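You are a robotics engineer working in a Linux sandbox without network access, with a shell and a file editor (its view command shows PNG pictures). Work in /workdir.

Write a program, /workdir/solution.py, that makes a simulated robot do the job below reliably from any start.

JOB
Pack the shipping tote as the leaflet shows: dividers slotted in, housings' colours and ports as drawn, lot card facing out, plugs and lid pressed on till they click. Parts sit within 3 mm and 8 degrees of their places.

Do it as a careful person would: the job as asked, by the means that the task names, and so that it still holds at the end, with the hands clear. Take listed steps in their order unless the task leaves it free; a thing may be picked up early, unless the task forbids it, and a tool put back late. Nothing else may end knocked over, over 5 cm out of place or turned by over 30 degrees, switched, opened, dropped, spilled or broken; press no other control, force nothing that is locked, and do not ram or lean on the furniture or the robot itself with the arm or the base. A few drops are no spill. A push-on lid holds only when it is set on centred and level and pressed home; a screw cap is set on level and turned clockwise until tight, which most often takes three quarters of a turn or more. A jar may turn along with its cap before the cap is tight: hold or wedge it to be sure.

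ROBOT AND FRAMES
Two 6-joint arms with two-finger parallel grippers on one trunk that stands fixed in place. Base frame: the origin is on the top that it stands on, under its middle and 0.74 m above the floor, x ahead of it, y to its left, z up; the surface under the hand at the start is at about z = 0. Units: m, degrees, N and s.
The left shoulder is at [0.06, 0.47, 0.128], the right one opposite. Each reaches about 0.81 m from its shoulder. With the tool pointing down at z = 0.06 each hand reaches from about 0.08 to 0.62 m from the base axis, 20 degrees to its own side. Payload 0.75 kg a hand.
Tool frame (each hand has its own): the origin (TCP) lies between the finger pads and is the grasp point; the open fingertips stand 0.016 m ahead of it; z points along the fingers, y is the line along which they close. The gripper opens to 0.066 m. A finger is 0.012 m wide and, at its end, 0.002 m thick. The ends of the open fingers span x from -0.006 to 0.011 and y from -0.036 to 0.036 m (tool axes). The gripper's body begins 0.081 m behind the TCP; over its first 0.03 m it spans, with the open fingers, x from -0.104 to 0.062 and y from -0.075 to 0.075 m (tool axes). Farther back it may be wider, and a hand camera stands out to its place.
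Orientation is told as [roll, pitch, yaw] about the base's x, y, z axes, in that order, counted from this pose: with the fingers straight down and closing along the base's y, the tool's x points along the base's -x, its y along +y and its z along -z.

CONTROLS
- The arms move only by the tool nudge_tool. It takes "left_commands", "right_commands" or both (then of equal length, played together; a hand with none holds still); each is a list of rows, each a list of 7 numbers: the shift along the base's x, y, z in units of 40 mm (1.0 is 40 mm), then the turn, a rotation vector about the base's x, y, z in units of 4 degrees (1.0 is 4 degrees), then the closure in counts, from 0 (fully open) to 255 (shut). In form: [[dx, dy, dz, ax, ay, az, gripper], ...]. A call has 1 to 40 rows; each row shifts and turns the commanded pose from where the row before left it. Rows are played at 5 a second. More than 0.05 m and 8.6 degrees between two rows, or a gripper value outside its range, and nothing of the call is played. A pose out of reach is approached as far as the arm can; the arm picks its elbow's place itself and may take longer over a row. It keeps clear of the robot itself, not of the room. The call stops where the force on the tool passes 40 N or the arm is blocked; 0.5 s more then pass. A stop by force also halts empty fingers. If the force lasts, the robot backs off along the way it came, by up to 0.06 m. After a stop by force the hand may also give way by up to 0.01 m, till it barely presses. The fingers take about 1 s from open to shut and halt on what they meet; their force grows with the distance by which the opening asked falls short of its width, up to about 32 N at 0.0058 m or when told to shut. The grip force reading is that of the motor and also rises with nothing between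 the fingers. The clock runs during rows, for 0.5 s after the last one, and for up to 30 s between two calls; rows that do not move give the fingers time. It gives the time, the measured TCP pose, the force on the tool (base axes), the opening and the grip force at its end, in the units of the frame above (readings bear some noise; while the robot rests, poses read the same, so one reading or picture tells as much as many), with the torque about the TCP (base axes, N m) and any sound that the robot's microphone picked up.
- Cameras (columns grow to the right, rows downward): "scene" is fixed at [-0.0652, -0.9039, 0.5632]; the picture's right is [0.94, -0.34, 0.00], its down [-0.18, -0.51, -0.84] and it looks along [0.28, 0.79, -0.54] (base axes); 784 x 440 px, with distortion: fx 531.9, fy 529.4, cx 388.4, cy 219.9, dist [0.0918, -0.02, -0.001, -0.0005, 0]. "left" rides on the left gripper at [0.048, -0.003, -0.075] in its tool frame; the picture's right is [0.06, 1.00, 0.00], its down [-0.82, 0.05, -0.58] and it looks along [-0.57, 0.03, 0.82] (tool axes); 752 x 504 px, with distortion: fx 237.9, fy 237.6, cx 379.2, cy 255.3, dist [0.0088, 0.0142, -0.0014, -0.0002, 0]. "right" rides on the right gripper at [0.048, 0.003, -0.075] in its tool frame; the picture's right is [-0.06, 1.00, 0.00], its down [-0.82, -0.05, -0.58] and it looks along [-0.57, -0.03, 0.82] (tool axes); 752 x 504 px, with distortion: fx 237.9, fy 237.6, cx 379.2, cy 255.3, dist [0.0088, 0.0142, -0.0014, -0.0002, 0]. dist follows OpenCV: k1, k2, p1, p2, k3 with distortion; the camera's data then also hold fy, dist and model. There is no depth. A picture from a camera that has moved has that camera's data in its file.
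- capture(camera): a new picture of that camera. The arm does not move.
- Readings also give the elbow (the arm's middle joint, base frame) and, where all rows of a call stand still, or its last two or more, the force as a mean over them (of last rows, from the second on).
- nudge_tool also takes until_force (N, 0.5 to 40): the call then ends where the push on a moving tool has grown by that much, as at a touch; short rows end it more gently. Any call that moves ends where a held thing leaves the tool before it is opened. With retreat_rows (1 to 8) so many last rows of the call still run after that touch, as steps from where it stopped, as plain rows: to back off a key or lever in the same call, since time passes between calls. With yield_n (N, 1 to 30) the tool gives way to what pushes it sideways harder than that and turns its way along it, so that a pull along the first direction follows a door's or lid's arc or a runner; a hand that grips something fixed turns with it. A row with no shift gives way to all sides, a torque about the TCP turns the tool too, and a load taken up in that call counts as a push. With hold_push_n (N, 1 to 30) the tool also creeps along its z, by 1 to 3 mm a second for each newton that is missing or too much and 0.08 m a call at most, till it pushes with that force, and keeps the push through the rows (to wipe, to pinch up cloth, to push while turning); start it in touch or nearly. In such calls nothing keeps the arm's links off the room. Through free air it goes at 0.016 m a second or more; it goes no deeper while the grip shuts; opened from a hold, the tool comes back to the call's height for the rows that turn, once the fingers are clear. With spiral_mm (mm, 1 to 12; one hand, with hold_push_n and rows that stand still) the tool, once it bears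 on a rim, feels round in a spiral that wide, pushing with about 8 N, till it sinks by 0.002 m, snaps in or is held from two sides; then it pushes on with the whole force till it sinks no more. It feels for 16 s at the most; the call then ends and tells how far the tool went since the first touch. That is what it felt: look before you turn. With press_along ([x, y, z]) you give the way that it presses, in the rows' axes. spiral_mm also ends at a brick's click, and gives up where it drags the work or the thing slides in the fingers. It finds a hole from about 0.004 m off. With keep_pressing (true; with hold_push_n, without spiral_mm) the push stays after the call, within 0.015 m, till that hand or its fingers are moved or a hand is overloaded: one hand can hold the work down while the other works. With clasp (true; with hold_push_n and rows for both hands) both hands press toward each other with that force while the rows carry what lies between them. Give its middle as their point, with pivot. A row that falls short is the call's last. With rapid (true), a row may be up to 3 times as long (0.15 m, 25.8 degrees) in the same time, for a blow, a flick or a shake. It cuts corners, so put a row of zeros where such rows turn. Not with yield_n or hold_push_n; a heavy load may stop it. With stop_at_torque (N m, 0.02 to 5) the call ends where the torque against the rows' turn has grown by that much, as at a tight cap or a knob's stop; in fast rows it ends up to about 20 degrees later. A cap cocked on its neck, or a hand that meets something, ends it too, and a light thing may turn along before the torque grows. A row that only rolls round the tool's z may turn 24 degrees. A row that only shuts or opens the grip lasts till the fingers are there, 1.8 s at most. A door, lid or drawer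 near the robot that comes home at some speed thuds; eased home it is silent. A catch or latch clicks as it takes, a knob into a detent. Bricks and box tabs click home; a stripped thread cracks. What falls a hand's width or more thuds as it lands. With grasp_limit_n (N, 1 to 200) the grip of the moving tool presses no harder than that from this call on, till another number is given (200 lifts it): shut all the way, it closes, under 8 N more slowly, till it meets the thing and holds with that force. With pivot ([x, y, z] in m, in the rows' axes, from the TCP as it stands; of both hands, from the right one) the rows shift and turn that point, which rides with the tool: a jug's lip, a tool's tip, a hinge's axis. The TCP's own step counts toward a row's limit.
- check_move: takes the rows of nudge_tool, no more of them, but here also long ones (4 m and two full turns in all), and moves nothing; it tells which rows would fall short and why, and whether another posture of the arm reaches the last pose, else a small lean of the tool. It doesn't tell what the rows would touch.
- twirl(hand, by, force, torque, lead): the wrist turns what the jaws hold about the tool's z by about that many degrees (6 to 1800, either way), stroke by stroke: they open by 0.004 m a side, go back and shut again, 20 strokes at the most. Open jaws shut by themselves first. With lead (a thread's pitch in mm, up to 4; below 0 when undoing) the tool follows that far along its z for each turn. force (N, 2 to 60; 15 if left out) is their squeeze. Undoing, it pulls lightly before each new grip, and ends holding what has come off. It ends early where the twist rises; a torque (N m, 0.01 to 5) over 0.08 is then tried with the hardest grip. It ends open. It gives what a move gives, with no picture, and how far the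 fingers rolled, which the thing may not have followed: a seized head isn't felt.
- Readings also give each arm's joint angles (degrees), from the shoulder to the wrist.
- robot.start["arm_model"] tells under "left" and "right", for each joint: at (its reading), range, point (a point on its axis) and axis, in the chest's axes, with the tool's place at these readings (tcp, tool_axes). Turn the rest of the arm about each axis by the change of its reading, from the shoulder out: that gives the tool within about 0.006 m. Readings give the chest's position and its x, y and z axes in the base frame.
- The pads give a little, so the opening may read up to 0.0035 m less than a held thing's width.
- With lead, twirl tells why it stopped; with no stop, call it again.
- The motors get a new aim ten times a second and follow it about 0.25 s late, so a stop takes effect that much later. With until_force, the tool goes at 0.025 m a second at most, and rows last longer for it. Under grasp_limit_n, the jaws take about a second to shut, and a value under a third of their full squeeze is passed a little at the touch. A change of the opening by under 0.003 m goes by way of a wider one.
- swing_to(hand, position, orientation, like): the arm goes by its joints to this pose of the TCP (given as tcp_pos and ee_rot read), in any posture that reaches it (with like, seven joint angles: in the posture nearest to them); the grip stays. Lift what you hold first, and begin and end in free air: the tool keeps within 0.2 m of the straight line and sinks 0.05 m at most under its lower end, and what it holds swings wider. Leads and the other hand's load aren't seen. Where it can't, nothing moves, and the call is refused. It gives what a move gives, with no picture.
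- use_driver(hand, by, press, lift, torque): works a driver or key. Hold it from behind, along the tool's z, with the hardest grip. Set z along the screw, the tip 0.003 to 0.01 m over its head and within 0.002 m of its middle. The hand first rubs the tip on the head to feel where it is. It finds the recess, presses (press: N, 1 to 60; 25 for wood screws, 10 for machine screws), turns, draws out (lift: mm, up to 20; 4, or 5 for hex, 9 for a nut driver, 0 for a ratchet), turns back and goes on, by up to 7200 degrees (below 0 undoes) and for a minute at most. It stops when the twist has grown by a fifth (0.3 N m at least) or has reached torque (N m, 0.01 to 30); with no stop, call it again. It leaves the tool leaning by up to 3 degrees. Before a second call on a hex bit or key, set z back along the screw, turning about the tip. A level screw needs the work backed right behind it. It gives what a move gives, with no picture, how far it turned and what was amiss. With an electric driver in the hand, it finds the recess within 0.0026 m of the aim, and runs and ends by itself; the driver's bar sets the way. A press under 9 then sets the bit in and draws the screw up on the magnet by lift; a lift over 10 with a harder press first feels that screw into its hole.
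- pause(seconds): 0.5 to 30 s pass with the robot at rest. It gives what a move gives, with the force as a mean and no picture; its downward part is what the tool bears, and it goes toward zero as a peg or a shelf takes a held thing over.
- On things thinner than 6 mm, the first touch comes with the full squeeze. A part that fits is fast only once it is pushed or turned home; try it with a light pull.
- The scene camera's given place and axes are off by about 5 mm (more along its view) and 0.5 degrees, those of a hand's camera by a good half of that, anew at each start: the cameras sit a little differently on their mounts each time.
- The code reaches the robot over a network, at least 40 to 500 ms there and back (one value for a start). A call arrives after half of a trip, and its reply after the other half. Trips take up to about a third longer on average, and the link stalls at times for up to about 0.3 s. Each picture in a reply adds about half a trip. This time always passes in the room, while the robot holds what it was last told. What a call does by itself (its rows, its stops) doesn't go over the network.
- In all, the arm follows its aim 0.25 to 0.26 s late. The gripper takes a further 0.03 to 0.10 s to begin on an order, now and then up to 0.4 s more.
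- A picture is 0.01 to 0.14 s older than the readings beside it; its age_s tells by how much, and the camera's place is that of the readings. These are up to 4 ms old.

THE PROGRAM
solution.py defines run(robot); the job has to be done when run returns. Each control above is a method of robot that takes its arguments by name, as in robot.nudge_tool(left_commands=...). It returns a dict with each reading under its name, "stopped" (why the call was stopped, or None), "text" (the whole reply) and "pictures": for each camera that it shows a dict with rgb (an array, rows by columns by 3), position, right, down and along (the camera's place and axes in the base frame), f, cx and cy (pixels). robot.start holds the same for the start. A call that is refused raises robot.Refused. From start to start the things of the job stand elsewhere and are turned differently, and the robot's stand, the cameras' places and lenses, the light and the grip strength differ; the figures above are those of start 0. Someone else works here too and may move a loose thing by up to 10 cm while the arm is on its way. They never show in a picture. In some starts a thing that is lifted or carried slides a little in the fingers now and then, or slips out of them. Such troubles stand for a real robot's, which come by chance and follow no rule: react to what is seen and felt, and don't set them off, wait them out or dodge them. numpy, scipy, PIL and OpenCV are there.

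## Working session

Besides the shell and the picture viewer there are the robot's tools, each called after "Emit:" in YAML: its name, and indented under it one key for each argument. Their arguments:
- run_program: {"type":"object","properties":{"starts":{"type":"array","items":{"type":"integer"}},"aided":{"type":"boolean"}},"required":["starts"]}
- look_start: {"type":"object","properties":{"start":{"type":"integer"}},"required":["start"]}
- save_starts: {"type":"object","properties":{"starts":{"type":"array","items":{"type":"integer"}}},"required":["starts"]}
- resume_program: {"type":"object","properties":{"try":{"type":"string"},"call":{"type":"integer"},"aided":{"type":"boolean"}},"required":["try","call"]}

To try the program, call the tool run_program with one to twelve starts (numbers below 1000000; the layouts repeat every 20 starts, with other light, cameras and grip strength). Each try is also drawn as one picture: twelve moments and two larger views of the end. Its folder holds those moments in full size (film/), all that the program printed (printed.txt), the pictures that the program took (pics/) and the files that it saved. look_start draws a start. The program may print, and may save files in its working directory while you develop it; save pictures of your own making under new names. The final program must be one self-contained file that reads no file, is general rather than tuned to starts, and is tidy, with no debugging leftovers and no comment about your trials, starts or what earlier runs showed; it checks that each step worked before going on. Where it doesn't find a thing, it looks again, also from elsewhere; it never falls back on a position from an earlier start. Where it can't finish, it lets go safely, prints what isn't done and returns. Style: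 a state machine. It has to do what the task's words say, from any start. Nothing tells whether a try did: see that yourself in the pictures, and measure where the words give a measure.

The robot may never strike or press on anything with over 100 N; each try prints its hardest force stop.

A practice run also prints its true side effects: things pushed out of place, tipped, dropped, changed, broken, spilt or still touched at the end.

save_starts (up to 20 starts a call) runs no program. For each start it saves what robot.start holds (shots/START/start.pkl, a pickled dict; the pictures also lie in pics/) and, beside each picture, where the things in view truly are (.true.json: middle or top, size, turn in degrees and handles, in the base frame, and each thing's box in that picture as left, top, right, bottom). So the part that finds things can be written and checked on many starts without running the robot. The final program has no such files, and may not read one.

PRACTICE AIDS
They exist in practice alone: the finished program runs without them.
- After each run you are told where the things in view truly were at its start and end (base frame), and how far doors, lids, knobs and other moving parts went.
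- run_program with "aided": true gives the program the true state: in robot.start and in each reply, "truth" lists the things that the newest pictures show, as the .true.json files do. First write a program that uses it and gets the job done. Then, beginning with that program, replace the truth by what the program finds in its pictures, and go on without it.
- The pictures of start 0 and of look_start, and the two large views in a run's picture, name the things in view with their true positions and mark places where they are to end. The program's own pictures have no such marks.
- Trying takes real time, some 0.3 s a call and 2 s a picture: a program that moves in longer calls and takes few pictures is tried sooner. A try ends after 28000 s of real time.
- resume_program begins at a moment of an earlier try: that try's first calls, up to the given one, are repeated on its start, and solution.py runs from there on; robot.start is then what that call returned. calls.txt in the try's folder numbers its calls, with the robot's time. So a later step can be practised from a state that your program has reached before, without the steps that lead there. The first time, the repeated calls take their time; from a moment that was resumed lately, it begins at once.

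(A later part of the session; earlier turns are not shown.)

```bash
cd /workdir && cp -r src src_038 && python3 - <<'EOF'
from ed import *
sub('88', '''CARD_PLACE = Place(CARD, shift(0, -0.0802, 0.008), 0.012, 4)
''','''CARD_PLACE = Place(CARD, shift(0, -0.0802, 0.008), 0.012, 4)
LID_PLACE = Place(LID, shift(z=0.043), 0.007, 22, clicks=True)
''','''    [Place(LID, shift(z=0.043), 0.007, 22, clicks=True)],
''','''    [LID_PLACE],
''')
sub('90','''                if self.scene.follow_tote(*sight):
                    doubtful''','''                # From above, the lid hides the tote, which was seen when the lid was checked.
                shut = LID_PLACE in self.scene.filled and LID_PLACE not in doubtful
                if shut or self.scene.follow_tote(*sight):
                    doubtful''','beside = CARD_PLACE if place.shape is LID else place.carrier','beside = CARD_PLACE if place is LID_PLACE else place.carrier')
EOF
grep -n 'table_colour' src/*.py; time python3 dev/wb.py
```

```text
src/30_vision.py:33:    def __init__(self, picture, pose, table_colour=None):
src/30_vision.py:43:        self.table_colour = (125, 143, 117) if table_colour is None else table_colour
src/30_vision.py:51:            self.table_colour = np.median(rgb[table][::7], axis=0)
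src/30_vision.py:52:        red -= np.log(self.table_colour[0] / self.table_colour[1]) + 0.15
src/30_vision.py:53:        blue -= np.log(self.table_colour[2] / self.table_colour[1]) + 0.22
src/30_vision.py:54:        light = rgb.max(axis=2) / self.table_colour[1]
src/70_scene.py:28:        self.table_colours = {}
src/70_scene.py:68:        view = View(picture, arm.tool @ arm.mount, self.table_colours.get(arm.name))
src/70_scene.py:69:        self.table_colours[arm.name] = view.table_colour
132 mean [ -0.142  -0.199 139.987   0.377   0.37   -0.142  -0.2  ] sd [ 0.03   0.036 17.352  0.038  0.053  0.03   0.035] min [-0.24 -0.27 95.56  0.28  0.   -0.23 -0.27] max [-5.0000e-02 -8.0000e-02  1.9003e+02  4.6000e-01  4.6000e-01 -6.0000e-02
 -1.2000e-01]
64 right -0.166 -0.084 146.305 0.378 0.003 -0.176 -0.116
7 left -0.165 -0.119 130.445 0.317 0.215 -0.171 -0.125
42 left -0.053 -0.250 144.343 0.441 0.264 -0.058 -0.254
41 right -0.236 -0.136 148.980 0.370 0.301 -0.233 -0.134
23 left -0.175 -0.121 175.689 0.436 0.379 -0.177 -0.123
64 left -0.169 -0.116 161.620 0.369 0.295 -0.171 -0.117
44 right -0.074 -0.258 151.924 0.390 0.377 -0.075 -0.258
59 right -0.232 -0.200 141.379 0.405 0.396 -0.232 -0.200
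45 right -0.127 -0.134 163.884 0.309 0.308 -0.128 -0.135
27 right -0.149 -0.206 117.300 0.404 0.394 -0.149 -0.207
41 left -0.144 -0.192 164.218 0.345 0.347 -0.144 -0.192
20 left -0.189 -0.152 129.111 0.340 0.335 -0.189 -0.152
45 left -0.160 -0.137 171.778 0.330 0.324 -0.160 -0.137
47 left -0.146 -0.245 127.436 0.337 0.338 -0.146 -0.245
real	0m3.873s
user	0m3.896s
sys	0m0.144s
```

```bash
cd /workdir && python3 - <<'EOF'
from ed import *
sub('30','''class View:
    """A picture''','''class WhiteBalance:
    """The table's colour to one camera. Its first picture sets the colour that is sought."""
    HUE = np.array([-0.15, 0.0, -0.22])

    def __init__(self):
        self.table, self.sought = 143 * np.exp(self.HUE), None

    def _seek(self, rgb, colour, leeway):
        off = np.log(rgb / colour)
        table = (abs(off - off[..., 1:2]) < leeway).all(-1) & (off[..., 1] > -0.7)
        if table.mean() > 0.03:
            self.table = np.median(rgb[table], axis=0)

    def balanced(self, rgb):
        """The logarithms of red and of blue over green, and the light as against the table's."""
        if self.sought is None:
            for leeway in (0.18, 0.1):
                self._seek(rgb[::3, ::3], self.table, leeway)
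            self.sought = self.table
        self._seek(rgb[::3, ::3], self.sought, 0.1)
        red, green, blue = np.moveaxis(np.log(rgb / np.float32(self.table / np.exp(self.HUE))), 2, 0)
        return red - green, blue - green, rgb.max(axis=2) / self.table[1]


class View:
    """A picture''','def __init__(self, picture, pose, table_colour=None):','def __init__(self, picture, pose, balance):')
cut('30','        self.table_colour = (125','        lit = light > 0.22','''        self.classes = self._classify(*balance.balanced(cv2.GaussianBlur(rgb, (0, 0), 0.9) + 4))

    @staticmethod
    def _classify(red, blue, light):
        """Each pixel's colour classes, as bits."""
''')
sub('30','''        red, green, blue = np.moveaxis(np.log(rgb / np.float32(self.table / np.exp(self.HUE))), 2, 0)
''','''        grey = np.float32(self.table / np.exp(self.HUE))
        red, green, blue = np.moveaxis(np.log(rgb / grey), 2, 0)
''')
sub('70','self.table_colours = {}','self.balances = {name: WhiteBalance() for name in SHOULDERS}',
'''        view = View(picture, arm.tool @ arm.mount, self.table_colours.get(arm.name))
        self.table_colours[arm.name] = view.table_colour
        return view
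''','''        return View(picture, arm.tool @ arm.mount, self.balances[arm.name])
''')
EOF
python3 build.py - && cat > dev/wb2.py <<'EOF'
import sys;sys.path.insert(0,'/workdir/dev')
from rp import *
import core as C
seen=set();rows=[]
for d in sorted(glob.glob('/workdir/runs/0[0-9][0-9]_start*'),reverse=True):
    s=d.split('start')[1]
    if not s.isdigit() or s in seen: continue
    F=[f for f in picfiles(d.split('/')[-1]) if '/000_' not in f]
    if len(F)<10 or int(F[0].split('/')[-1].split('_')[0])>8: continue
    seen.add(s)
    for cam in('left','right'):
        b=C.WhiteBalance();old=np.array([125,143,117.]);D=[]
        G=[x for x in F if x.endswith(cam+'.png')]
        for f in G[::1 if s in('64','42','41','50') else 12]:
            rgb=cv2.GaussianBlur(cv2.imread(f)[:,:,::-1].astype(np.float32),(0,0),.9)+4
            r,bl=np.log(rgb[...,0]/rgb[...,1]),np.log(rgb[...,2]/rgb[...,1]);t=(abs(r+.15)<.1)&(abs(bl+.22)<.11)&(rgb[...,1]>70)
            if t.mean()>.03: old=np.median(rgb[t][::7],axis=0)
            b.balanced(rgb);e=np.log(b.table/old);h=np.log(b.table/b.sought);D.append([e[0]-e[1],e[2]-e[1],e[1],h[0]-h[1],h[2]-h[1]])
        rows.append((s,cam,*np.log(b.sought/b.sought[1])[::2],*abs(np.array(D)).max(0)))
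print(len(rows))
for r in sorted(rows,key=lambda r:-r[4]-r[5]-r[6])[:12]: print(r[0],r[1],*['%.3f'%x for x in r[2:]])
EOF
time python3 dev/wb2.py
```

```text
132
64 right -0.168 -0.089 0.050 0.141 0.242 0.030 0.029
36 right -0.156 -0.224 0.001 0.001 0.102 0.018 0.005
64 left -0.167 -0.115 0.015 0.013 0.064 0.025 0.017
42 left -0.055 -0.253 0.016 0.005 0.070 0.016 0.011
50 left -0.218 -0.148 0.011 0.006 0.063 0.023 0.015
54 right -0.162 -0.200 0.001 0.001 0.058 0.009 0.006
55 right -0.106 -0.222 0.001 0.002 0.050 0.007 0.005
7 left -0.170 -0.126 0.005 0.004 0.039 0.004 0.002
12 right -0.092 -0.255 0.012 0.004 0.030 0.019 0.011
69 right -0.169 -0.169 0.003 0.002 0.040 0.011 0.009
57 right -0.099 -0.230 0.001 0.001 0.036 0.014 0.004
68 right -0.087 -0.245 0.002 0.002 0.031 0.014 0.008
real	0m58.871s
user	0m52.113s
sys	0m2.931s
```

```bash
cd /workdir && grep -c EXAMINE runs/0{2[3-9],3[0-8]}_*/log.txt | grep -v ':0' | sed 's/runs\///;s/\/log.txt//' | tr '\n' ' '; cat > dev/k16.py <<'EOF'
# k16 RUN... : overlap of each accepted posed() fit with its patches
import sys;sys.path.insert(0,'/workdir/dev')
from rp import *
np.set_printoptions(precision=2,suppress=True,linewidth=200)
for run in sys.argv[1:]:
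    if not snaps(run): continue
    log=open('/workdir/runs/%s/log.txt'%run).read().split('\n')
    ns=[int(l.split()[0]) for l in log if 'EXAMINE' in l and 'False' not in l][:5]
    for n in ns:
        try:
            m=loadrun(run);m.KEEP=lambda k:False;f=m.posed
            def h(sh,S,so):
                if m.G['r'].n!=n: return f(sh,S,so)
                t=f(sh,S,so)
                if t: print(run,n,m.desc(t),np.array([v.overlap(p,t.corners) for v,p in S]),flush=True)
                raise End()
            m.posed=h;replay(m,run,n,since=n)
        except Exception as e: print(run,n,repr(e)[:60])
EOF
R=$(grep -l EXAMINE runs/0{2[5-9],3[0-8]}_*/log.txt | cut -d/ -f2); echo $R | tr ' ' '\n' | timeout 560 xargs -P2 -n1 python3 dev/k16.py > /tmp/k16.txt 2>&1; sort -k3,3 /tmp/k16.txt | cut -c1-90
```

```text
023_start24:4 023_start26:1 023_start37:17 024_start30:1 024_start36:1 024_start37:2 025_start36:2 025_start41:1 025_start42:1 026_start36:8 026_start42:1 026_start43:1 027_start36:22 027_start43:28 028_start36:2 029_start45:32 029_start46:3 029_start47:4 029_start48:17 030_start29:4 030_start30:30 030_start45:5 030_start46:6 030_start48:9 031_start30:11 031_start31:46 031_start32:21 031_start33:21 031_start35:16 032_start31:41 032_start33:40 032_start35:35 032_start36:5 033_start33:1 034_start33:6 035_start33:2 036_start35:2 037_start50:3 037_start51:3 037_start56:7 037_start58:1 038_start61:21 038_start69:1 033_start33 10 TypeError("'NoneType' object is not subscriptable")
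034_start33 10 TypeError("'NoneType' object is not subscriptable")
034_start33 20 TypeError("'NoneType' object is not subscriptable")
034_start33 40 TypeError("'NoneType' object is not subscriptable")
034_start33 62 TypeError("'NoneType' object is not subscriptable")
034_start33 77 TypeError("'NoneType' object is not subscriptable")
035_start33 10 TypeError("'NoneType' object is not subscriptable")
035_start33 44 TypeError("'NoneType' object is not subscriptable")
036_start35 14 TypeError("'NoneType' object is not subscriptable")
036_start35 42 TypeError("'NoneType' object is not subscriptable")
[ WARN:0@0.249] global loadsave.cpp:275 findDecoder imread_('/workdir/runs/034_start33/pic
[ WARN:0@0.280] global loadsave.cpp:275 findDecoder imread_('/workdir/runs/033_start33/pic
[ WARN:0@0.300] global loadsave.cpp:275 findDecoder imread_('/workdir/runs/036_start35/pic
[ WARN:0@0.313] global loadsave.cpp:275 findDecoder imread_('/workdir/runs/035_start33/pic
[ WARN:0@0.321] global loadsave.cpp:275 findDecoder imread_('/workdir/runs/034_start33/pic
[ WARN:0@0.368] global loadsave.cpp:275 findDecoder imread_('/workdir/runs/036_start35/pic
[ WARN:0@0.379] global loadsave.cpp:275 findDecoder imread_('/workdir/runs/034_start33/pic
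[ WARN:0@0.382] global loadsave.cpp:275 findDecoder imread_('/workdir/runs/035_start33/pic
[ WARN:0@0.435] global loadsave.cpp:275 findDecoder imread_('/workdir/runs/034_start33/pic
[ WARN:0@0.495] global loadsave.cpp:275 findDecoder imread_('/workdir/runs/034_start33/pic
037_start56 703 lid(522,440,7 y167) [1.  1.  0.9]
038_start61 513 lot (285,101,22 y113 FALLEN) [0.1 0.1 0.1]
038_start61 521 lot (284,95,16 y-69 FALLEN) [0.1 0.  0.1]
038_start61 529 lot (254,70,15 y129 FALLEN) [0.1 0.1 0.1]
038_start61 537 lot (243,72,25 y-51 FALLEN) [0.1 0.1 0.1]
038_start61 545 lot (262,61,10 y-47 FALLEN) [0.1 0.1 0.1]
037_start50 319 oran(108,-155,11 y-74) [1.  0.9 0.9]
037_start50 244 oran(108,-155,12 y104 FALLEN) [0.2 0.9 0.9]
037_start56 309 oran(157,-187,10 y-139) [0.9 0.9 0.9]
032_start33 324 oran(329,-193,13 y21 FALLEN) [0.9 0.9 0.9]
032_start33 332 oran(330,-194,10 y-156 FALLEN) [1.  0.9 0.9]
038_start69 286 oran(339,-106,10 y-168) [0.9 0.9 0.9]
037_start50 285 oran(411,22,10 y164) [0.9 0.9 0.9]
037_start56 366 oran(483,-55,15 y7 FALLEN) [0.8 0.7 0.7]
037_start56 570 plug(109,-18,7 y-76 FALLEN) [0.9 0.9 0.9]
037_start51 485 plug(12,-147,7 y61 FALLEN) [0.9 0.9 0.9]
032_start33 396 plug(213,-142,8 y94 FALLEN) [0.9 0.9 0.9]
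032_start36 426 plug(221,-23,40 y67 FALLEN) [0.9 0.8 0.9]
032_start36 438 plug(222,-23,40 y-112) [0.9 0.9 0.9]
032_start36 506 plug(222,48,38 y-109) [0.9 0.7 0.9]
032_start35 435 plug(284,0,18 y120 FALLEN) [0.7 0.6 0.4]
032_start35 400 plug(285,-1,15 y-162 FALLEN) [0.8 0.6 0.4]
032_start35 416 plug(285,0,16 y-3 FALLEN) [0.7 0.6 0.4]
032_start35 463 plug(286,0,17 y32 FALLEN) [0.7 0.7 0.5]
032_start35 482 plug(286,1,17 y-15 FALLEN) [0.7 0.6 0.5]
032_start31 412 plug(317,-126,7 y145 FALLEN) [0.9 0.9 0.9]
032_start31 503 plug(334,96,18 y-152 FALLEN) [0.6 0.5 0.2]
032_start33 461 plug(335,-18,24 y175 FALLEN) [0.9 0.8 0.6]
032_start31 487 plug(335,93,20 y122) [0.8 0.5 0.3]
032_start31 495 plug(335,96,18 y-146 FALLEN) [0.6 0.5 0.2]
032_start33 481 plug(339,-14,23 y67 FALLEN) [0.9 0.9 0.6]
037_start51 504 plug(39,-206,7 y115 FALLEN) [0.9 0.9 0.9]
037_start56 173 purp(119,-145,11 y157 FALLEN) [1.  1.  0.9]
032_start31 211 purp(286,-263,11 y26) [0.9 0.9 1. ]
037_start58 234 purp(303,-197,11 y85 FALLEN) [0.9 0.9 0.9]
032_start36 260 purp(348,-48,11 y85) [1.  0.9 0.9]
032_start36 212 purp(456,54,11 y-52) [0.9 1.  1. ]
037_start51 230 purp(490,-22,10 y87) [0.9 1.  1. ]
```

```bash
cd /workdir && cat > /tmp/a.py <<'EOF'
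import sys;sys.path.insert(0,'/workdir/dev')
from rp import *
run='038_start61';L=recs(run)
c=[t for l in L[:80] for t in l[2].get('truth',[]) if t['name']=='lot card'][0];print(c['centre'],c['yaw'])
m=loadrun(run);m.KEEP=lambda k:True
f=m.parts_in;ims=[];lab=[]
def h(v,sh,w):
    R=list(f(v,sh,w));px=v.project(np.array(c['centre']))
    if v.shows(px[None])[0]:
        print(v.n,'dist %.2f'%np.linalg.norm(v.eye-c['centre']),[(np.rint(mid*1e3),t and m.desc(t)) for g,mid,t in R if m.CARD in g and np.linalg.norm(mid[:2]-c['centre'][:2])<.07])
        im=gam(np.ascontiguousarray(v.rgb[:,:,::-1]));ims.append(cv2.resize(cv2.getRectSubPix(im,(150,150),tuple(px.tolist())),(300,300)));lab.append(str(v.n))
    return R
m.parts_in=h;replay(m,run,snaps(run)[0][0]+1)
mont(ims[:10],5,'/workdir/v/m.png',1,lab[:10])
EOF
rm -f v/m.png; python3 /tmp/a.py
```

```text
[0.152, 0.3, 0.025] -58.0
44 dist 0.39 []
48 dist 0.31 [(array([142., 301.,  15.]), None), (array([169., 325.,  15.]), 'shor(170,324,20 y122)'), (array([200., 343.,  15.]), 'shor(203,337,21 y122)')]
```

View /workdir/v/m.png

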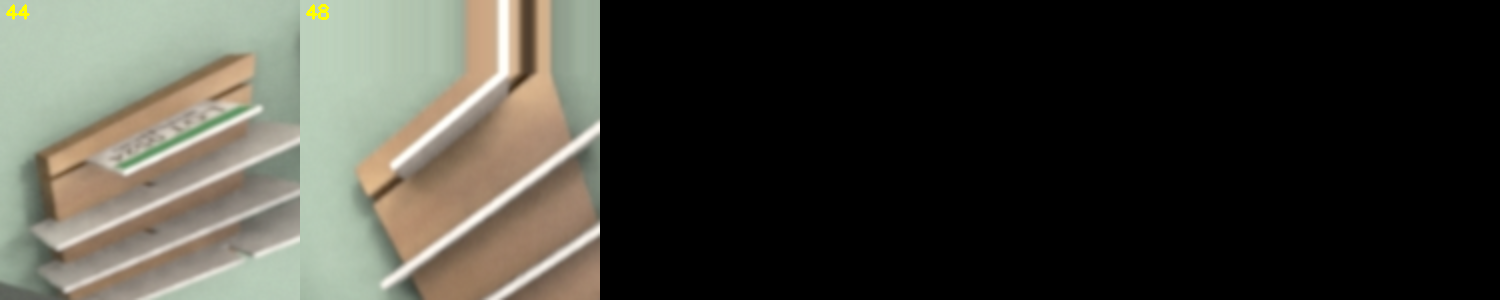

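```bash
cd /workdir && python3 - <<'EOF'
from ed import *
sub('60','''    rests = thing.corners[:, 2].min() < 0.07
    return thing if rests and miss''','''    rests = thing.corners[:, 2].min() < 0.07
    shows = any(view.overlap(pixels, thing.corners) > 0.22 for view, pixels in sightings)
    return thing if rests and shows and miss''')
sub('85','''    def survey(self):
        for spot in self.SPOTS:
''','''    def spots(self):
        """Spots all over the table, and then the rack and board that were seen from them."""
        yield from self.SPOTS
        yield from [wood.middle for wood in self.scene.wood]

    def survey(self):
        for spot in self.spots():
''','self._visit(shape, look, self.SPOTS)','self._visit(shape, look, self.spots())')
sub('90','''        self.surveyor.examine_anew(self.part.shape, self.part.middle)
''','''        self.surveyor.examine_anew(self.part.shape, self.part.middle)
        if self.attempts % 5 == 4:
            self.surveyor.survey()
''')
EOF
./lg 038_start64 432 470 150
```

```text
433 tote right 1.00 276 [ 0.1 0.1 -0.3 -0. 0. 0. ]
433 packed 0.96 52 [-0.5 -0.5 0.5 0. -0.3 0. ] 
433 packed 0.91 61 [-0.2 -0.4 -0.4 -0.1 -0.2 0.2] 
433 CHECK True 2
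433 CHOOSE t=643 plug(105,-27,12 y95) [63. 33.] left cost 1.0 lean 15 
436 measure left 0.93 51 [-0.1 0.7 -0. 0.1 -0.1 0.2] 
438 measure left 0.79 58 [-0.2 -0.1 0.3 -0.1 0.1 -0. ] 
441 grip 12.2
443 at [-2.1 -0.5 67.5 1.9 -0.7 0.4] F [-1.8 3. -0.3] w12.0 
444 tote left 0.99 196 [ 0.1 -0.2 0.3 -0.1 0. -0. ]
444 packed 1.00 49 [ 0. -0.1 0.1 -0. -0.1 0. ] 
444 held left 1.00 35 [-1.1 -0.3 13. 0.5 -8.4 0.1] 
445 at [-0.8 -0.7 15.7 -0.2 0.5 -0.2] F [-0.3 1.3 3.9] w12.0 
446 tote left 1.00 200 [ 0. -0.3 0.2 -0.1 -0. -0. ]
446 packed 1.00 58 [-0.2 -0. 0.2 -0. -0. 0.2] 
446 held left 0.89 42 [-0.6 0.1 4.1 -0.2 -0.4 -0. ] 
446 PRINT insert: the plug has turned in the fingers
447 at [-1. 0.1 66.4 0.1 0.8 -0.4] F [ 0.2 -1.4 -1.2] w12.2 
450 tote right 0.91 353 [-0.2 -0.5 -0.5 0. 0.1 0.1]
452 tote right 0.99 176 [-0.4 0.3 -0.5 0. 0. -0. ]
452 packed 0.57 21 [-0.6 -0. -0.5 -0.2 0.1 0.5] 
452 CHECK True 1
452 NOTE carry SET_DOWN l 0.1
455 held left 1.00 25 [ 0.2 0.1 -0. -0.1 0.1 0. ] 
460 TEXT ['stopped in row 5 (left hand): the force on the tool passed its limit at 40 N (the readings are from after the stop); the commanded pose is 
460 PRINT set_down: the left arm was stopped: stopped in row 5 (left hand): the force on the tool passed its limit at 40 N (the readings are from afte
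463 tote right 0.92 358 [-0.3 -0. -0.2 -0. 0. -0.1]
465 tote right 1.00 175 [-0.2 0.1 -0. -0. 0. 0. ]
465 packed 0.86 44 [-2.9 -0. -0.5 -0.8 -0.5 0.4] 
465 notsits purple housing [76. 33.]
468 tote left 1.00 165 [-0.1 -0.8 0.2 -0. 0.1 0.1]
468 packed 0.92 61 [-3.7 0.1 1.2 -1. -2.2 1.3] 
468 notsits purple housing [76. 33.]
```

```bash
cd /workdir && cat dev/k5.py; cat > /tmp/b.py <<'EOF'
import glob,re,numpy as np,collections
R=collections.defaultdict(list)
for f in sorted(glob.glob('/workdir/runs/0[23][0-9]_*/log.txt')):
    run=f.split('/')[-2]
    if run[:3] not in('023','024','025','037','038'): continue
    cur=None
    for l in open(f):
        if 'CHOOSE' in l: cur=l.split()[3][:4];cum=np.zeros(6)
        m=re.match(r'\s*(\d+)\s+held (\w+) ([\d.]+) (\d+) \[(.*)\] (FAIL)?',l)
        if m:
            d=np.array(m[5].split(),float);R[cur].append((run,int(m[1]),m[2],float(m[3]),int(m[4]),d,bool(m[6])))
for k,v in R.items():
    D=np.array([x[5] for x in v if not x[6]]);print(k,len(v),'fail',sum(x[6] for x in v),'sd',D.std(0).round(1))
    for x in v:
        if not x[6] and (np.linalg.norm(x[5][:3])>(3.5 if k in('plug','purp','oran') else 6)): print('   ',*x[:5],x[5])
EOF
python3 /tmp/b.py
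```

```text
"zooms on the held part, with its pose as estimated after these calls: run:n,n,.. ..."
import sys;sys.path.insert(0,'/workdir/dev')
from rp import *
ims=[];lab=[]
for a in sys.argv[1:]:
    run,ns=a.split(':');ns=list(map(int,ns.split(',')))
    m=loadrun(run);m.KEEP=lambda k:False;f=m.Handler.measure_held
    def g(h,arm,viewer,v):
        r=f(h,arm,viewer,v)
        if v.n in ns: ims.append(zoom(m,v,[arm.held.within(arm.tool)],250,22));lab.append('%s:%d'%(run[9:],v.n))
        return r
    m.Handler.measure_held=g;replay(m,run,max(ns))
mont(ims,6,'v/m.png',1,lab)
long 308 fail 5 sd [1.2 0.5 0.7 0.3 0.8 0.5]
    023_start26 73 right 0.97 62 [ 6.9  0.1  0.9  0.1 -2.1 -0.5]
    024_start36 64 right 0.99 83 [-5.8 -0.5  3.3  0.7  0.7 -0.7]
    025_start20 62 right 0.92 71 [-6.3  1.3  2.4  0.9  0.3  0.5]
    037_start53 66 right 1.0 65 [-6.8  1.2  2.7  0.4  0.3  0.7]
    037_start58 75 right 1.0 77 [ 8.1  0.4  0.8  0.2 -2.  -0.8]
    037_start58 85 right 0.97 62 [  5.2  -0.1   3.    0.  -11.5   0.2]
shor 591 fail 8 sd [0.6 0.5 0.7 0.3 0.5 0.4]
    038_start61 103 right 0.98 47 [ 6.6  0.5 -0.5  0.   0.9  0.4]
purp 343 fail 0 sd [0.8 0.3 0.9 0.4 2.  0.2]
    023_start27 213 left 0.99 126 [-2.6 -0.   4.2  0.   1.2 -0. ]
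    024_start25 205 right 0.63 52 [-2.6  0.7  3.1  0.7 -7.3  1.5]
    025_start42 242 left 0.6 58 [  4.6   0.2   4.1   0.  -14.8   1.3]
    037_start55 259 left 0.77 74 [  5.3   0.4   5.3  -0.1 -15.5   2. ]
    037_start58 286 right 0.88 97 [ 0.  -3.8 -0.   0.6 -0.3  0.2]
    038_start60 223 right 0.94 92 [-5.1 -0.2 -0.7 -0.4 13.3 -0. ]
    038_start62 242 left 0.76 73 [  4.3   0.    6.7  -0.1 -16.3   0.6]
    038_start69 232 left 0.93 123 [-3.6 -0.1 -1.1  0.2  8.3 -1. ]
oran 352 fail 0 sd [0.7 0.4 0.9 1.2 1.5 0.2]
    023_start23 335 left 0.75 89 [ 3.1  0.4  2.8  0.4 -7.9  0.9]
    023_start26 315 left 0.79 76 [  3.3   0.4   5.3  -0.1 -11.    1.9]
    023_start27 281 right 0.76 92 [-3.9  0.8 -2.7  0.7  6.9  1.2]
    025_start20 281 right 0.74 96 [ 0.4 -0.1  4.4 -0.1 -0.1 -0.2]
    037_start52 322 left 0.99 138 [ 1.5 -0.2  3.8 -0.5 -0.5 -0.1]
    037_start56 329 right 0.65 57 [  0.   -6.8   6.6 -22.1  -0.1  -0.2]
    037_start59 293 left 0.65 85 [-0.5 -0.2  3.8 -0.5  0.4 -0.1]
    038_start62 355 left 0.76 74 [  3.4   0.4   3.4  -0.2 -10.2   1.6]
    038_start66 323 left 0.76 88 [ 3.3  0.5  5.2  0.2 -9.6  1.4]
    038_start69 361 left 0.89 102 [-3.4 -0.1  1.3  0.2  6.7  1. ]
plug 617 fail 3 sd [1.7 0.3 2.4 0.5 4.7 0. ]
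    023_start21 475 right 0.82 61 [ 3.8 -0.5 -0.6 -1.3 -0.1  0. ]
    023_start22 411 left 0.86 42 [ 1.9  0.5 -3.9  0.7  2.5 -0.1]
    023_start23 462 right 0.57 26 [-3.7  0.   3.4  0.3 -8.7  0. ]
    023_start26 418 right 0.79 26 [  6.3  -0.1  11.1  -0.1 -46.1   0.4]
    023_start26 429 right 0.97 32 [ -1.4  -0.2  -8.7  -0.  -13.8   0.2]
    023_start26 431 right 0.97 38 [ 3.3  0.   3.2 -0.7 -6.5  0.1]
    023_start26 536 right 0.92 24 [-2.7  0.7 12.3 -0.3 -3.6  0.1]
    023_start27 422 right 0.6 37 [12.8 -2.  -2.1 -0.1  4.8  0.1]
    023_start27 424 right 0.75 40 [ 21.1   0.3   8.7   0.6 -60.9  -0. ]
    023_start27 435 right 0.94 33 [-14.7   1.5  19.    0.1  37.9   0.4]
    023_start27 445 right 0.7 23 [-5.1  1.  -8.3 -0.9 -6.5  0.3]
    024_start30 419 right 0.93 52 [ -2.1   0.5  12.2  -0.8 -17.5   0.1]
    024_start30 516 right 1.0 52 [-3.5  0.7  0.7  1.2  8.9 -0. ]
    024_start32 375 right 0.83 38 [ -6.6   0.7  17.7  -0.4 -15.5   0.1]
    024_start35 451 left 0.86 51 [ 3.5 -0.2  0.2 -0.8 -5.9  0. ]
    024_start37 411 right 0.79 27 [-3.3 -0.   3.2  0.5  4.4 -0. ]
    024_start37 461 left 0.91 32 [-0.2 -0.1 12.4  0.8 -8.4 -0.1]
    025_start20 458 right 0.86 43 [  1.7  -0.   13.7  -0.3 -15.3  -0.1]
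    025_start20 460 right 0.76 22 [ 3.   0.1 -1.9 -0.1 -6.9 -0.1]
    025_start35 422 left 0.59 45 [ 14.6   0.8  -6.9   0.2 -26.7   0.2]
    025_start36 441 right 0.92 58 [ -7.7   1.2  18.5  -0.5 -47.   -0.1]
    025_start36 466 right 0.72 33 [-3.6  0.4  2.9  0.2 11.1  0. ]
    037_start51 440 right 0.98 55 [-2.3  0.5 16.3 -0.3 -1.5  0. ]
    037_start51 442 right 0.83 34 [ 0.7 -0.3 -6.3 -0.   7.   0. ]
    037_start56 458 right 0.87 20 [ -1.4   0.1   9.8  -0.1 -14.    0. ]
    037_start57 376 right 0.76 25 [-3.   0.1  3.1  0.3  3.9 -0. ]
    037_start58 544 right 0.89 34 [ 0.1  0.2  4.4  0.3 -4.3  0. ]
    037_start59 445 left 0.95 38 [-0.6 -0.5  3.6 -1.  -2.4 -0. ]
    038_start60 429 right 0.67 30 [ -3.3   0.5  16.7  -0.3 -21.    0.1]
    038_start62 483 right 0.86 54 [ 3.6 -0.3 -0.1 -1.  -2.5  0. ]
    038_start64 340 right 0.75 43 [  6.6  -0.1  -3.4   0.5 -10.3   0. ]
    038_start64 444 left 1.0 35 [-1.1 -0.3 13.   0.5 -8.4  0.1]
    038_start64 446 left 0.89 42 [-0.6  0.1  4.1 -0.2 -0.4 -0. ]
    038_start64 474 left 1.0 45 [-0.9  0.   7.6 -0.   2.3 -0. ]
    038_start64 506 left 1.0 20 [-1.2 -0.2 10.5  0.1 -7.3 -0. ]
    038_start66 367 right 0.93 42 [-10.6   0.9  15.1  -0.5  -2.8  -0. ]
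    038_start68 375 right 0.62 38 [ 4.6  0.2 -8.1  0.5  1.7 -0. ]
    038_start68 377 right 0.79 26 [ 4.2 -0.1 -1.3  0.7 -8.5  0.1]
    038_start68 430 right 0.79 27 [-0.3  0.3 10.2 -0.3 -8.2  0. ]
lot 388 fail 95 sd [0.7 0.6 0.7 0.4 0.4 0.3]
    023_start37 665 right 1.0 21 [-6.1 -0.4  2.   0.4  1.4  1.2]
    025_start42 557 right 0.95 21 [-2.9  3.2  4.2  1.8  1.8  0.3]
lid( 240 fail 7 sd [1.1 0.4 1.2 0.3 0.3 0.3]
    024_start31 578 right 0.94 64 [  0.3  -0.4 -12.7  -0.1   0.3   0.1]
    025_start32 547 right 0.69 75 [ 5.5  0.   2.6  0.1 -0.7  1.6]
    037_start50 561 right 0.99 95 [ 3.  -2.4 -6.  -0.4 -0.2 -0.5]
```

```bash
cd /workdir && cat > dev/k17.py <<'EOF'
"collects each held measurement (view, prior, truth) of these runs into /tmp/held_RUN.pkl"
import sys;sys.path.insert(0,'/workdir/dev')
from rp import *
import copy
for run in sys.argv[1:]:
    L=recs(run);m=loadrun(run);m.KEEP=lambda k:False;f=m.Handler.measure_held;out=[]
    F=[x for x in picfiles(run) if '/000_' not in x]
    log=open('/workdir/runs/%s/log.txt'%run).read().split('\n')
    n0=[int(l.split()[0]) for l in log if 'CHOOSE' in l and ' purp' in l][0]
    n1=max(int(l.split()[0]) for l in log if 'CHOOSE' in l and ' plug' in l)+30
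    def g(h,arm,viewer,v):
        before=(arm.held.pose.copy(),arm.held.doubt.copy());r=f(h,arm,viewer,v);sh=arm.held.shape
        if sh.name in('plug','purple housing','orange housing'):
            tip=m.apply(arm.tool,m.FINGERTIP)
            T=[t for t in L[v.n][2].get('truth',[]) if sh.name.split()[-1] in t['name'] and 'holder' not in t['name'] and np.linalg.norm(np.array(t['centre'])-tip)<.03]
            t=min(T,key=lambda t:np.linalg.norm(np.array(t['centre'])-tip),default=None)
            out.append(dict(run=run,n=v.n,name=sh.name,load=id(arm.held),before=before,after=arm.held.pose.copy(),ok=r,tool=arm.tool,vpose=v.pose.copy(),free=np.packbits(v.free),
              pic=L[v.n][2]['pictures'][viewer.name],file=F[sum(l[0]=='capture' for l in L[:v.n])],truth=t,opening=arm.opening,width=arm.held.width,cam=viewer.name))
            keep.append(arm.held)
        return r
    keep=[];m.Handler.measure_held=g;replay(m,run,n1,since=n0+1)
    pickle.dump(out,open('/tmp/held_%s.pkl'%run,'wb'));print(run,len(out),flush=True)
EOF
ls -d runs/03[78]_* runs/025_* | cut -d/ -f2 | timeout 570 xargs -P2 -n1 python3 dev/k17.py 2>&1 | tr '\n' ' '
```

```text
025_start32 24 025_start20 27 025_start36 25 025_start35 29 025_start41 27 025_start42 32 025_start43 26 025_start44 25 037_start50 24 037_start51 29 037_start52 28 037_start53 24 037_start54 24 037_start55 26 037_start57 29 037_start56 29 037_start58 29 037_start59 24 038_start60 26 038_start61 29 038_start62 29 038_start63 26 038_start65 26 038_start64 32 038_start66 25 038_start67 25 038_start68 25 038_start69 28 
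```

```bash
cd /workdir && python3 build.py - && cat > dev/hd.py <<'EOF'
import sys;sys.path.insert(0,'/workdir/dev')
from rp import *
import core as C
np.set_printoptions(precision=1,suppress=True,linewidth=200)
SH={s.name:s for s in C.PARTS}
D=[d for f in sorted(glob.glob('/tmp/held_*.pkl')) for d in pickle.load(open(f,'rb'))]
B={}
def view(d):
    k=d['run'],d['cam']
    if k not in B:
        B[k]=C.WhiteBalance();f=[x for x in picfiles(d['run']) if '/000_' not in x and x.endswith(d['cam']+'.png')][0];B[k].balanced(cv2.imread(f)[:,:,::-1].astype(np.float32)+4)
    p=dict(d['pic'],rgb=cv2.imread(d['file'])[:,:,::-1]);v=C.View(p,d['vpose'],B[k]);v.rgb=p['rgb']
    v.free=np.unpackbits(d['free'])[:v.free.size].reshape(v.free.shape);return v
def mid(d,pose): return (C.apply(pose,(0,0,.0105 if d['name']=='plug' else .011))-C.FINGERTIP)*1e3
def true(d): return (C.apply(C.inverse(d['tool']),d['truth']['centre'])-C.FINGERTIP)*1e3 if d['truth'] else np.full(3,np.nan)
def tilt(d,pose): return np.degrees(np.arccos(np.clip((d['tool']@pose)[2,2],-1,1)))
EOF
cat > /tmp/c.py <<'EOF'
import sys;sys.path.insert(0,'/workdir/dev')
from hd import *
ims=[];lab=[]
for d in D:
    if d['name']=='plug' and (np.linalg.norm(mid(d,d['after'])-mid(d,d['before'][0]))>3 or np.linalg.norm(mid(d,d['before'][0])-true(d))>4.5):
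        print(d['run'],d['n'],'prior',mid(d,d['before'][0]),'%d'%tilt(d,d['before'][0]),'fit',mid(d,d['after']),'%d'%tilt(d,d['after']),'true',true(d),d['truth'] and d['truth']['tilt'],'w %.1f %.1f'%(d['width']*1e3,d['opening']*1e3))
        if np.linalg.norm(mid(d,d['after'])-mid(d,d['before'][0]))>6:
            v=view(d);T=[C.Thing(C.PLUG,d['tool']@p) for p in(d['before'][0],d['after'])]
            for t in T: ims.append(zoom(C,v,[t],240,22,on=T[0].corners));lab.append('%s:%d'%(d['run'][9:],d['n']))
mont(ims[:24],6,'/workdir/v/m.png',1,lab[:24])
EOF
rm -f v/m.png; python3 /tmp/c.py
```

```text
025_start20 365 prior [0.1 0.  1.4] 0 fit [0.1 0.2 0.8] 1 true [-1.   4.3  0.4] 3 w 12.3 12.3
025_start20 367 prior [0.1 0.2 0.8] 0 fit [0.2 0.2 0.4] 0 true [-0.3  5.   0.6] 2 w 12.3 12.3
025_start20 388 prior [-0.  -0.  -0.1] 0 fit [ 0.3 -0.1 -0.7] 0 true [1.1 4.6 0.3] 1 w 12.3 12.3
025_start32 369 prior [ 0.9 -0.   1. ] 1 fit [ 0.7 -0.3  0.2] 1 true [-2.8 -2.5  0.3] 2 w 12.2 12.2
025_start32 398 prior [-1.3  0.  -1.2] 1 fit [-1.8 -0.5 -2.2] 1 true [-1.9 -4.3 -2.7] 3 w 13.6 13.6
025_start32 450 prior [2.4 0.1 1.2] 0 fit [2.3 0.1 0.8] 0 true [ 2.5 -4.9  1.7] 0 w 12.2 12.2
025_start32 476 prior [0.9 0.  1.5] 0 fit [1.2 0.1 1.1] 0 true [ 2.2 -4.3  0.4] 1 w 11.9 11.9
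025_start32 478 prior [1.2 0.1 1.1] 0 fit [1.2 0.1 0.6] 1 true [ 1.2 -4.4  0.2] 1 w 11.9 11.9
025_start35 422 prior [0.8 0.  1.4] 1 fit [-2.9 -0.1 -0.2] 1 true [-1.8 -3.4 -1.3] 2 w 13.8 13.8
025_start35 424 prior [-2.9 -0.1 -0.2] 0 fit [-2.8 -0.2 -0.9] 1 true [-1.4 -4.4 -1.8] 1 w 13.8 13.8
025_start36 350 prior [-0.9 -0.   1.6] 0 fit [-1.2  0.   1.1] 1 true [-5.2 -2.5  2.1] 2 w 12.1 12.1
025_start36 419 prior [ 1.3 -0.   0.9] 0 fit [ 1.7 -0.2 -0.1] 1 true [-1.9 -3.4  1. ] 1 w 12.1 12.1
025_start36 441 prior [2.4 0.  1.5] 0 fit [-1.1 -0.2  0.3] 3 true [-3.4 -2.7  1. ] 5 w 12.5 12.5
025_start41 498 prior [0.9 0.  0.7] 0 fit [ 0.3 -0.1  0.1] 1 true [-0.  -4.8  1. ] 1 w 12.2 12.2
025_start41 523 prior [1.8 0.  0.1] 0 fit [-0.6  0.   0.6] 1 true [-1.2 -3.5  1.6] 0 w 12.2 12.2
037_start50 357 prior [-0.5 -0.   0.8] 1 fit [-1.6 -0.1  0.1] 1 true [-2.7 -4.1 -0.5] 1 w 11.8 11.8
037_start50 383 prior [ 0.7 -0.   1.7] 1 fit [0.9 0.3 0.4] 3 true [ 5.9 -0.6 -0.8] 2 w 12.3 12.1
037_start50 385 prior [0.9 0.3 0.4] 0 fit [ 0.8  0.3 -0.2] 0 true [ 5.9 -0.9 -0.6] 1 w 12.3 12.1
037_start50 407 prior [ 1.4 -0.   0.1] 0 fit [ 1.6 -0.1 -0.2] 0 true [ 0.2 -4.6 -0.2] 1 w 12.1 12.1
037_start50 432 prior [0.9 0.  1.3] 1 fit [1.5 0.3 0. ] 2 true [ 0.6 -4.4  0.5] 3 w 12.2 12.2
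037_start50 434 prior [1.5 0.3 0. ] 0 fit [ 1.4  0.2 -0.3] 0 true [ 0.8 -4.8  0.4] 1 w 12.2 12.2
037_start50 458 prior [ 2.6 -0.   1.4] 0 fit [2.2 0.2 0.3] 1 true [ 0.5 -4.5  1.6] 2 w 12.3 12.3
037_start50 460 prior [2.2 0.2 0.3] 0 fit [ 2.1  0.3 -0.1] 0 true [ 0.4 -4.9  1.4] 1 w 12.3 12.3
037_start50 479 prior [ 1.7 -0.  -0. ] 0 fit [ 1.3 -0.   0.9] 1 true [ 1.  -5.7  0.7] 1 w 12.1 12.1
037_start50 481 prior [ 1.3 -0.   0.9] 0 fit [ 1.2 -0.1  0.6] 0 true [ 0.4 -5.5  1.2] 0 w 12.1 12.1
037_start51 376 prior [-0.8 -0.   0.4] 0 fit [-0.5 -0.1  0.2] 0 true [3.6 2.1 0.5] 2 w 12.2 12.2
037_start51 396 prior [-0.2 -0.   1.8] 1 fit [-0.2  0.3  1.2] 2 true [-1.   5.4  1.4] 3 w 12.2 12.2
037_start51 398 prior [-0.2  0.3  1.2] 0 fit [-0.4  0.3  1.2] 0 true [-0.6  5.   1.2] 1 w 12.2 12.2
037_start51 440 prior [-1.4 -0.   0.5] 1 fit [  5.4   0.6 -14.5] 3 true [-6.  -0.4 -4.8] 1 w 12.2 13.6
037_start51 442 prior [  5.4   0.6 -14.5] 0 fit [ 1.6  0.3 -9. ] 7 true [-5.9  0.1 -5. ] 10 w 12.2 13.6
037_start51 530 prior [-0.3  0.   1.8] 0 fit [-1.  -0.   1.1] 1 true [-4.1 -4.5  1.4] 1 w 11.9 11.9
037_start51 532 prior [-1.  -0.   1.1] 0 fit [-0.7 -0.   0.5] 0 true [-3.  -4.9  0.7] 1 w 11.9 11.9
037_start56 427 prior [0.1 0.  1.3] 0 fit [0.3 0.3 1.6] 1 true [-3.9 -3.3  2. ] 1 w 12.0 12.0
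037_start56 429 prior [0.3 0.3 1.6] 0 fit [0.2 0.2 1.6] 0 true [-3.4 -3.1  2.6] 1 w 12.0 12.0
037_start56 456 prior [ 0.  -0.   0.8] 1 fit [0.1 0.1 0.5] 0 true [-3.7 -2.8  0.8] 2 w 12.2 12.2
037_start56 458 prior [0.1 0.1 0.5] 0 fit [0.1 0.1 0.6] 0 true [-3.2 -3.1  0.9] 1 w 12.2 12.2
037_start56 483 prior [ 0.5 -0.  -0.5] 0 fit [ 0.5 -0.  -0.5] 0 true [-3.4 -2.8  1.1] 1 w 12.2 12.2
037_start56 501 prior [ 1.8 -0.   1. ] 1 fit [ 0.9 -0.2  0.9] 2 true [-1.7 -2.8  0.6] 2 w 12.2 12.2
037_start56 524 prior [-2.9  0.   0.6] 0 fit [-2.2 -0.   0.2] 0 true [-1.9  3.9  2.9] 1 w 12.0 12.2
037_start56 526 prior [-2.2 -0.   0.2] 0 fit [-2.1 -0.2  0.4] 0 true [-1.8  4.4  2.3] 0 w 12.0 12.2
037_start56 598 prior [ 3.3 -0.  -0.9] 1 fit [ 3.4  0.1 -1. ] 1 true [ 3.3 -4.5 -2.4] 5 w 13.7 13.4
037_start56 615 prior [0.1 0.  0.3] 1 fit [-0.  -0.  -0.6] 2 true [ 1.9  4.5 -0.5] 1 w 12.0 12.0
037_start57 352 prior [-0.6 -0.   1.8] 0 fit [-0.8 -0.   0.3] 1 true [5.  5.9 0.2] 1 w 12.1 12.1
037_start57 354 prior [-0.8 -0.   0.3] 0 fit [-0.7 -0.1  0. ] 0 true [4.7 5.9 0.7] 1 w 12.1 12.1
037_start57 374 prior [-0.1 -0.   0.7] 1 fit [-0.4 -0.1 -0.1] 2 true [-6.4  5.2  0.3] 0 w 12.1 12.1
037_start57 376 prior [-0.4 -0.1 -0.1] 0 fit [-0.4 -0.1 -0.4] 0 true [-5.6  5.4 -0.4] 1 w 12.1 12.1
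037_start57 395 prior [0.5 0.  1.4] 0 fit [ 1.2 -0.2  0.9] 1 true [ 6.8  5.3 -0.5] 2 w 12.1 12.1
037_start57 397 prior [ 1.2 -0.2  0.9] 0 fit [ 1.2 -0.1  0.6] 0 true [ 6.4  4.9 -0.8] 1 w 12.1 12.1
037_start57 440 prior [ 3.2 -0.   0.5] 0 fit [2.8 0.1 0.8] 1 true [ 5.1  7.5 -0.6] 2 w 12.1 12.1
037_start57 442 prior [2.8 0.1 0.8] 0 fit [2.8 0.1 0.6] 0 true [ 5.3  7.5 -0.5] 1 w 12.1 12.1
037_start57 464 prior [ 3.4 -0.   0.5] 1 fit [ 3.4 -0.1  0.5] 0 true [ 9.1  4.9 -2.7] 1 w 12.1 12.1
037_start57 466 prior [ 3.4 -0.1  0.5] 0 fit [3.5 0.1 0. ] 0 true [ 9.   4.6 -3.7] 1 w 12.1 12.1
037_start58 425 prior [ 0.1 -0.   1.6] 0 fit [-0.5 -0.1  0.8] 0 true [2.4 5.4 0.3] 1 w 12.0 12.0
037_start58 427 prior [-0.5 -0.1  0.8] 0 fit [-0.5 -0.   0.6] 0 true [2.9 4.8 0.3] 0 w 12.0 12.0
037_start58 446 prior [-1.2  0.   0.8] 0 fit [-1.1  0.3  0.6] 1 true [2.2 4.8 0.6] 2 w 12.2 12.0
037_start58 448 prior [-1.1  0.3  0.6] 0 fit [-1.1  0.3  0.5] 0 true [2.6 4.9 0.9] 0 w 12.2 12.0
037_start58 468 prior [-0.5  0.   0.7] 0 fit [-0.6  0.2  0.5] 0 true [3.3 5.  0.7] 1 w 12.2 12.2
037_start58 470 prior [-0.6  0.2  0.5] 0 fit [-0.6  0.2  0.7] 0 true [2.9 4.6 0.4] 0 w 12.2 12.2
037_start58 492 prior [-0.2 -0.   0.2] 1 fit [ 0.4 -0.3 -0.5] 1 true [-4.1  2.9  0.2] 1 w 12.0 12.2
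037_start58 494 prior [ 0.4 -0.3 -0.5] 0 fit [ 0.2 -0.3 -0.4] 0 true [-4.2  2.4  0.6] 1 w 12.0 12.2
037_start58 519 prior [ 1.6 -0.   1.6] 0 fit [1.  0.3 0.1] 1 true [ 4.   5.3 -1.1] 3 w 12.2 12.2
037_start58 521 prior [1.  0.3 0.1] 0 fit [ 1.   0.4 -0.1] 0 true [ 4.4  5.2 -1. ] 1 w 12.2 12.2
037_start58 544 prior [2.2 0.1 0.4] 0 fit [2.2 0.2 0.4] 0 true [-3.2 -2.  -0. ] 1 w 12.2 12.2
037_start59 368 prior [-0.4  0.   0.3] 1 fit [-0.4  0.2  0.1] 2 true [ 3.  -3.6 -0.6] 1 w 12.3 12.3
037_start59 370 prior [-0.4  0.2  0.1] 0 fit [-0.3  0.  -0.4] 0 true [ 3.2 -3.9 -0.4] 1 w 12.3 12.3
037_start59 389 prior [ 1.8 -0.   1.5] 0 fit [1.2 0.2 1.4] 0 true [-2.1 -2.9  2.3] 2 w 12.5 12.5
037_start59 391 prior [1.2 0.2 1.4] 0 fit [1.2 0.3 1.1] 0 true [-2.1 -2.9  2.4] 2 w 12.5 12.5
037_start59 445 prior [-3.  -0.2  1.8] 0 fit [-1.2 -0.4 -1.5] 2 true [-4.   4.   0.8] 1 w 12.3 12.3
038_start60 380 prior [ 0.3 -0.   1.4] 0 fit [-0.1  0.1  0.4] 0 true [-1.3  4.2  0.6] 1 w 12.0 12.0
038_start60 382 prior [-0.1  0.1  0.4] 0 fit [-0.2  0.1  0.3] 0 true [-1.5  4.9  0.4] 1 w 12.0 12.0
038_start60 402 prior [-0.   0.2 -0.1] 0 fit [ 0.   0.1 -0.4] 0 true [-0.7  4.9  0.3] 2 w 12.2 12.2
038_start60 427 prior [-0.9  0.   0.1] 1 fit [-1.1  0.  -0.5] 1 true [-5.3  2.4 -0.2] 2 w 12.0 12.0
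038_start64 444 prior [-1.5 -0.   1.6] 2 fit [  4.5  -0.3 -10.2] 6 true [-2.  -1.4  0.3] 2 w 12.2 12.0
038_start64 446 prior [  4.5  -0.3 -10.2] 0 fit [  5.   -0.3 -10.9] 1 true [-1.1 -2.1 -0.5] 14 w 12.2 12.0
038_start64 455 prior [  5.   -0.3 -10.9] 26 fit [  4.9  -0.2 -11. ] 25 true [ 1.8 -1.4  0.3] 15 w 12.2 12.2
038_start64 474 prior [  4.9  -0.2 -11. ] 24 fit [  8.5  -0.2 -17.8] 22 true [ 1.8 -0.6 -0.2] 3 w 12.2 12.0
038_start64 485 prior [  8.5  -0.2 -17.8] 23 fit [  8.6  -0.2 -17.6] 22 true [1.  1.4 0.5] 11 w 12.2 12.0
038_start66 473 prior [-1.7  0.2 -0.8] 0 fit [-1.7  0.1 -0.7] 0 true [-2.7 -4.9 -0.8] 1 w 11.9 11.9
038_start67 329 prior [-0.9 -0.   0.7] 0 fit [-0.9 -0.2  0.1] 1 true [0.8 4.7 0.5] 2 w 11.9 11.9
038_start67 331 prior [-0.9 -0.2  0.1] 0 fit [-0.9 -0.1 -0.1] 0 true [1.  3.9 1. ] 0 w 11.9 12.2
038_start67 378 prior [-0.9  0.   0.9] 1 fit [-0.9  0.1  0.5] 1 true [ 1.5 -3.9  2.2] 1 w 12.2 12.2
038_start67 403 prior [ 1.4 -0.   1.6] 0 fit [1.  0.  1.2] 1 true [3.2 4.3 1.1] 1 w 12.2 12.2
038_start67 427 prior [-1.  -0.   0.5] 2 fit [-0.9  0.1  0.7] 2 true [-0.4 -4.1  2.5] 2 w 12.2 12.2
038_start68 375 prior [ 0.3 -0.   1.6] 1 fit [-1.2  0.3  0.9] 2 true [-3.2 -2.3 -0.1] 1 w 12.1 12.1
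038_start68 447 prior [2.  0.  0.8] 1 fit [0.4 0.1 0.4] 0 true [-2.8  1.5  1.5] 1 w 12.5 12.5
```

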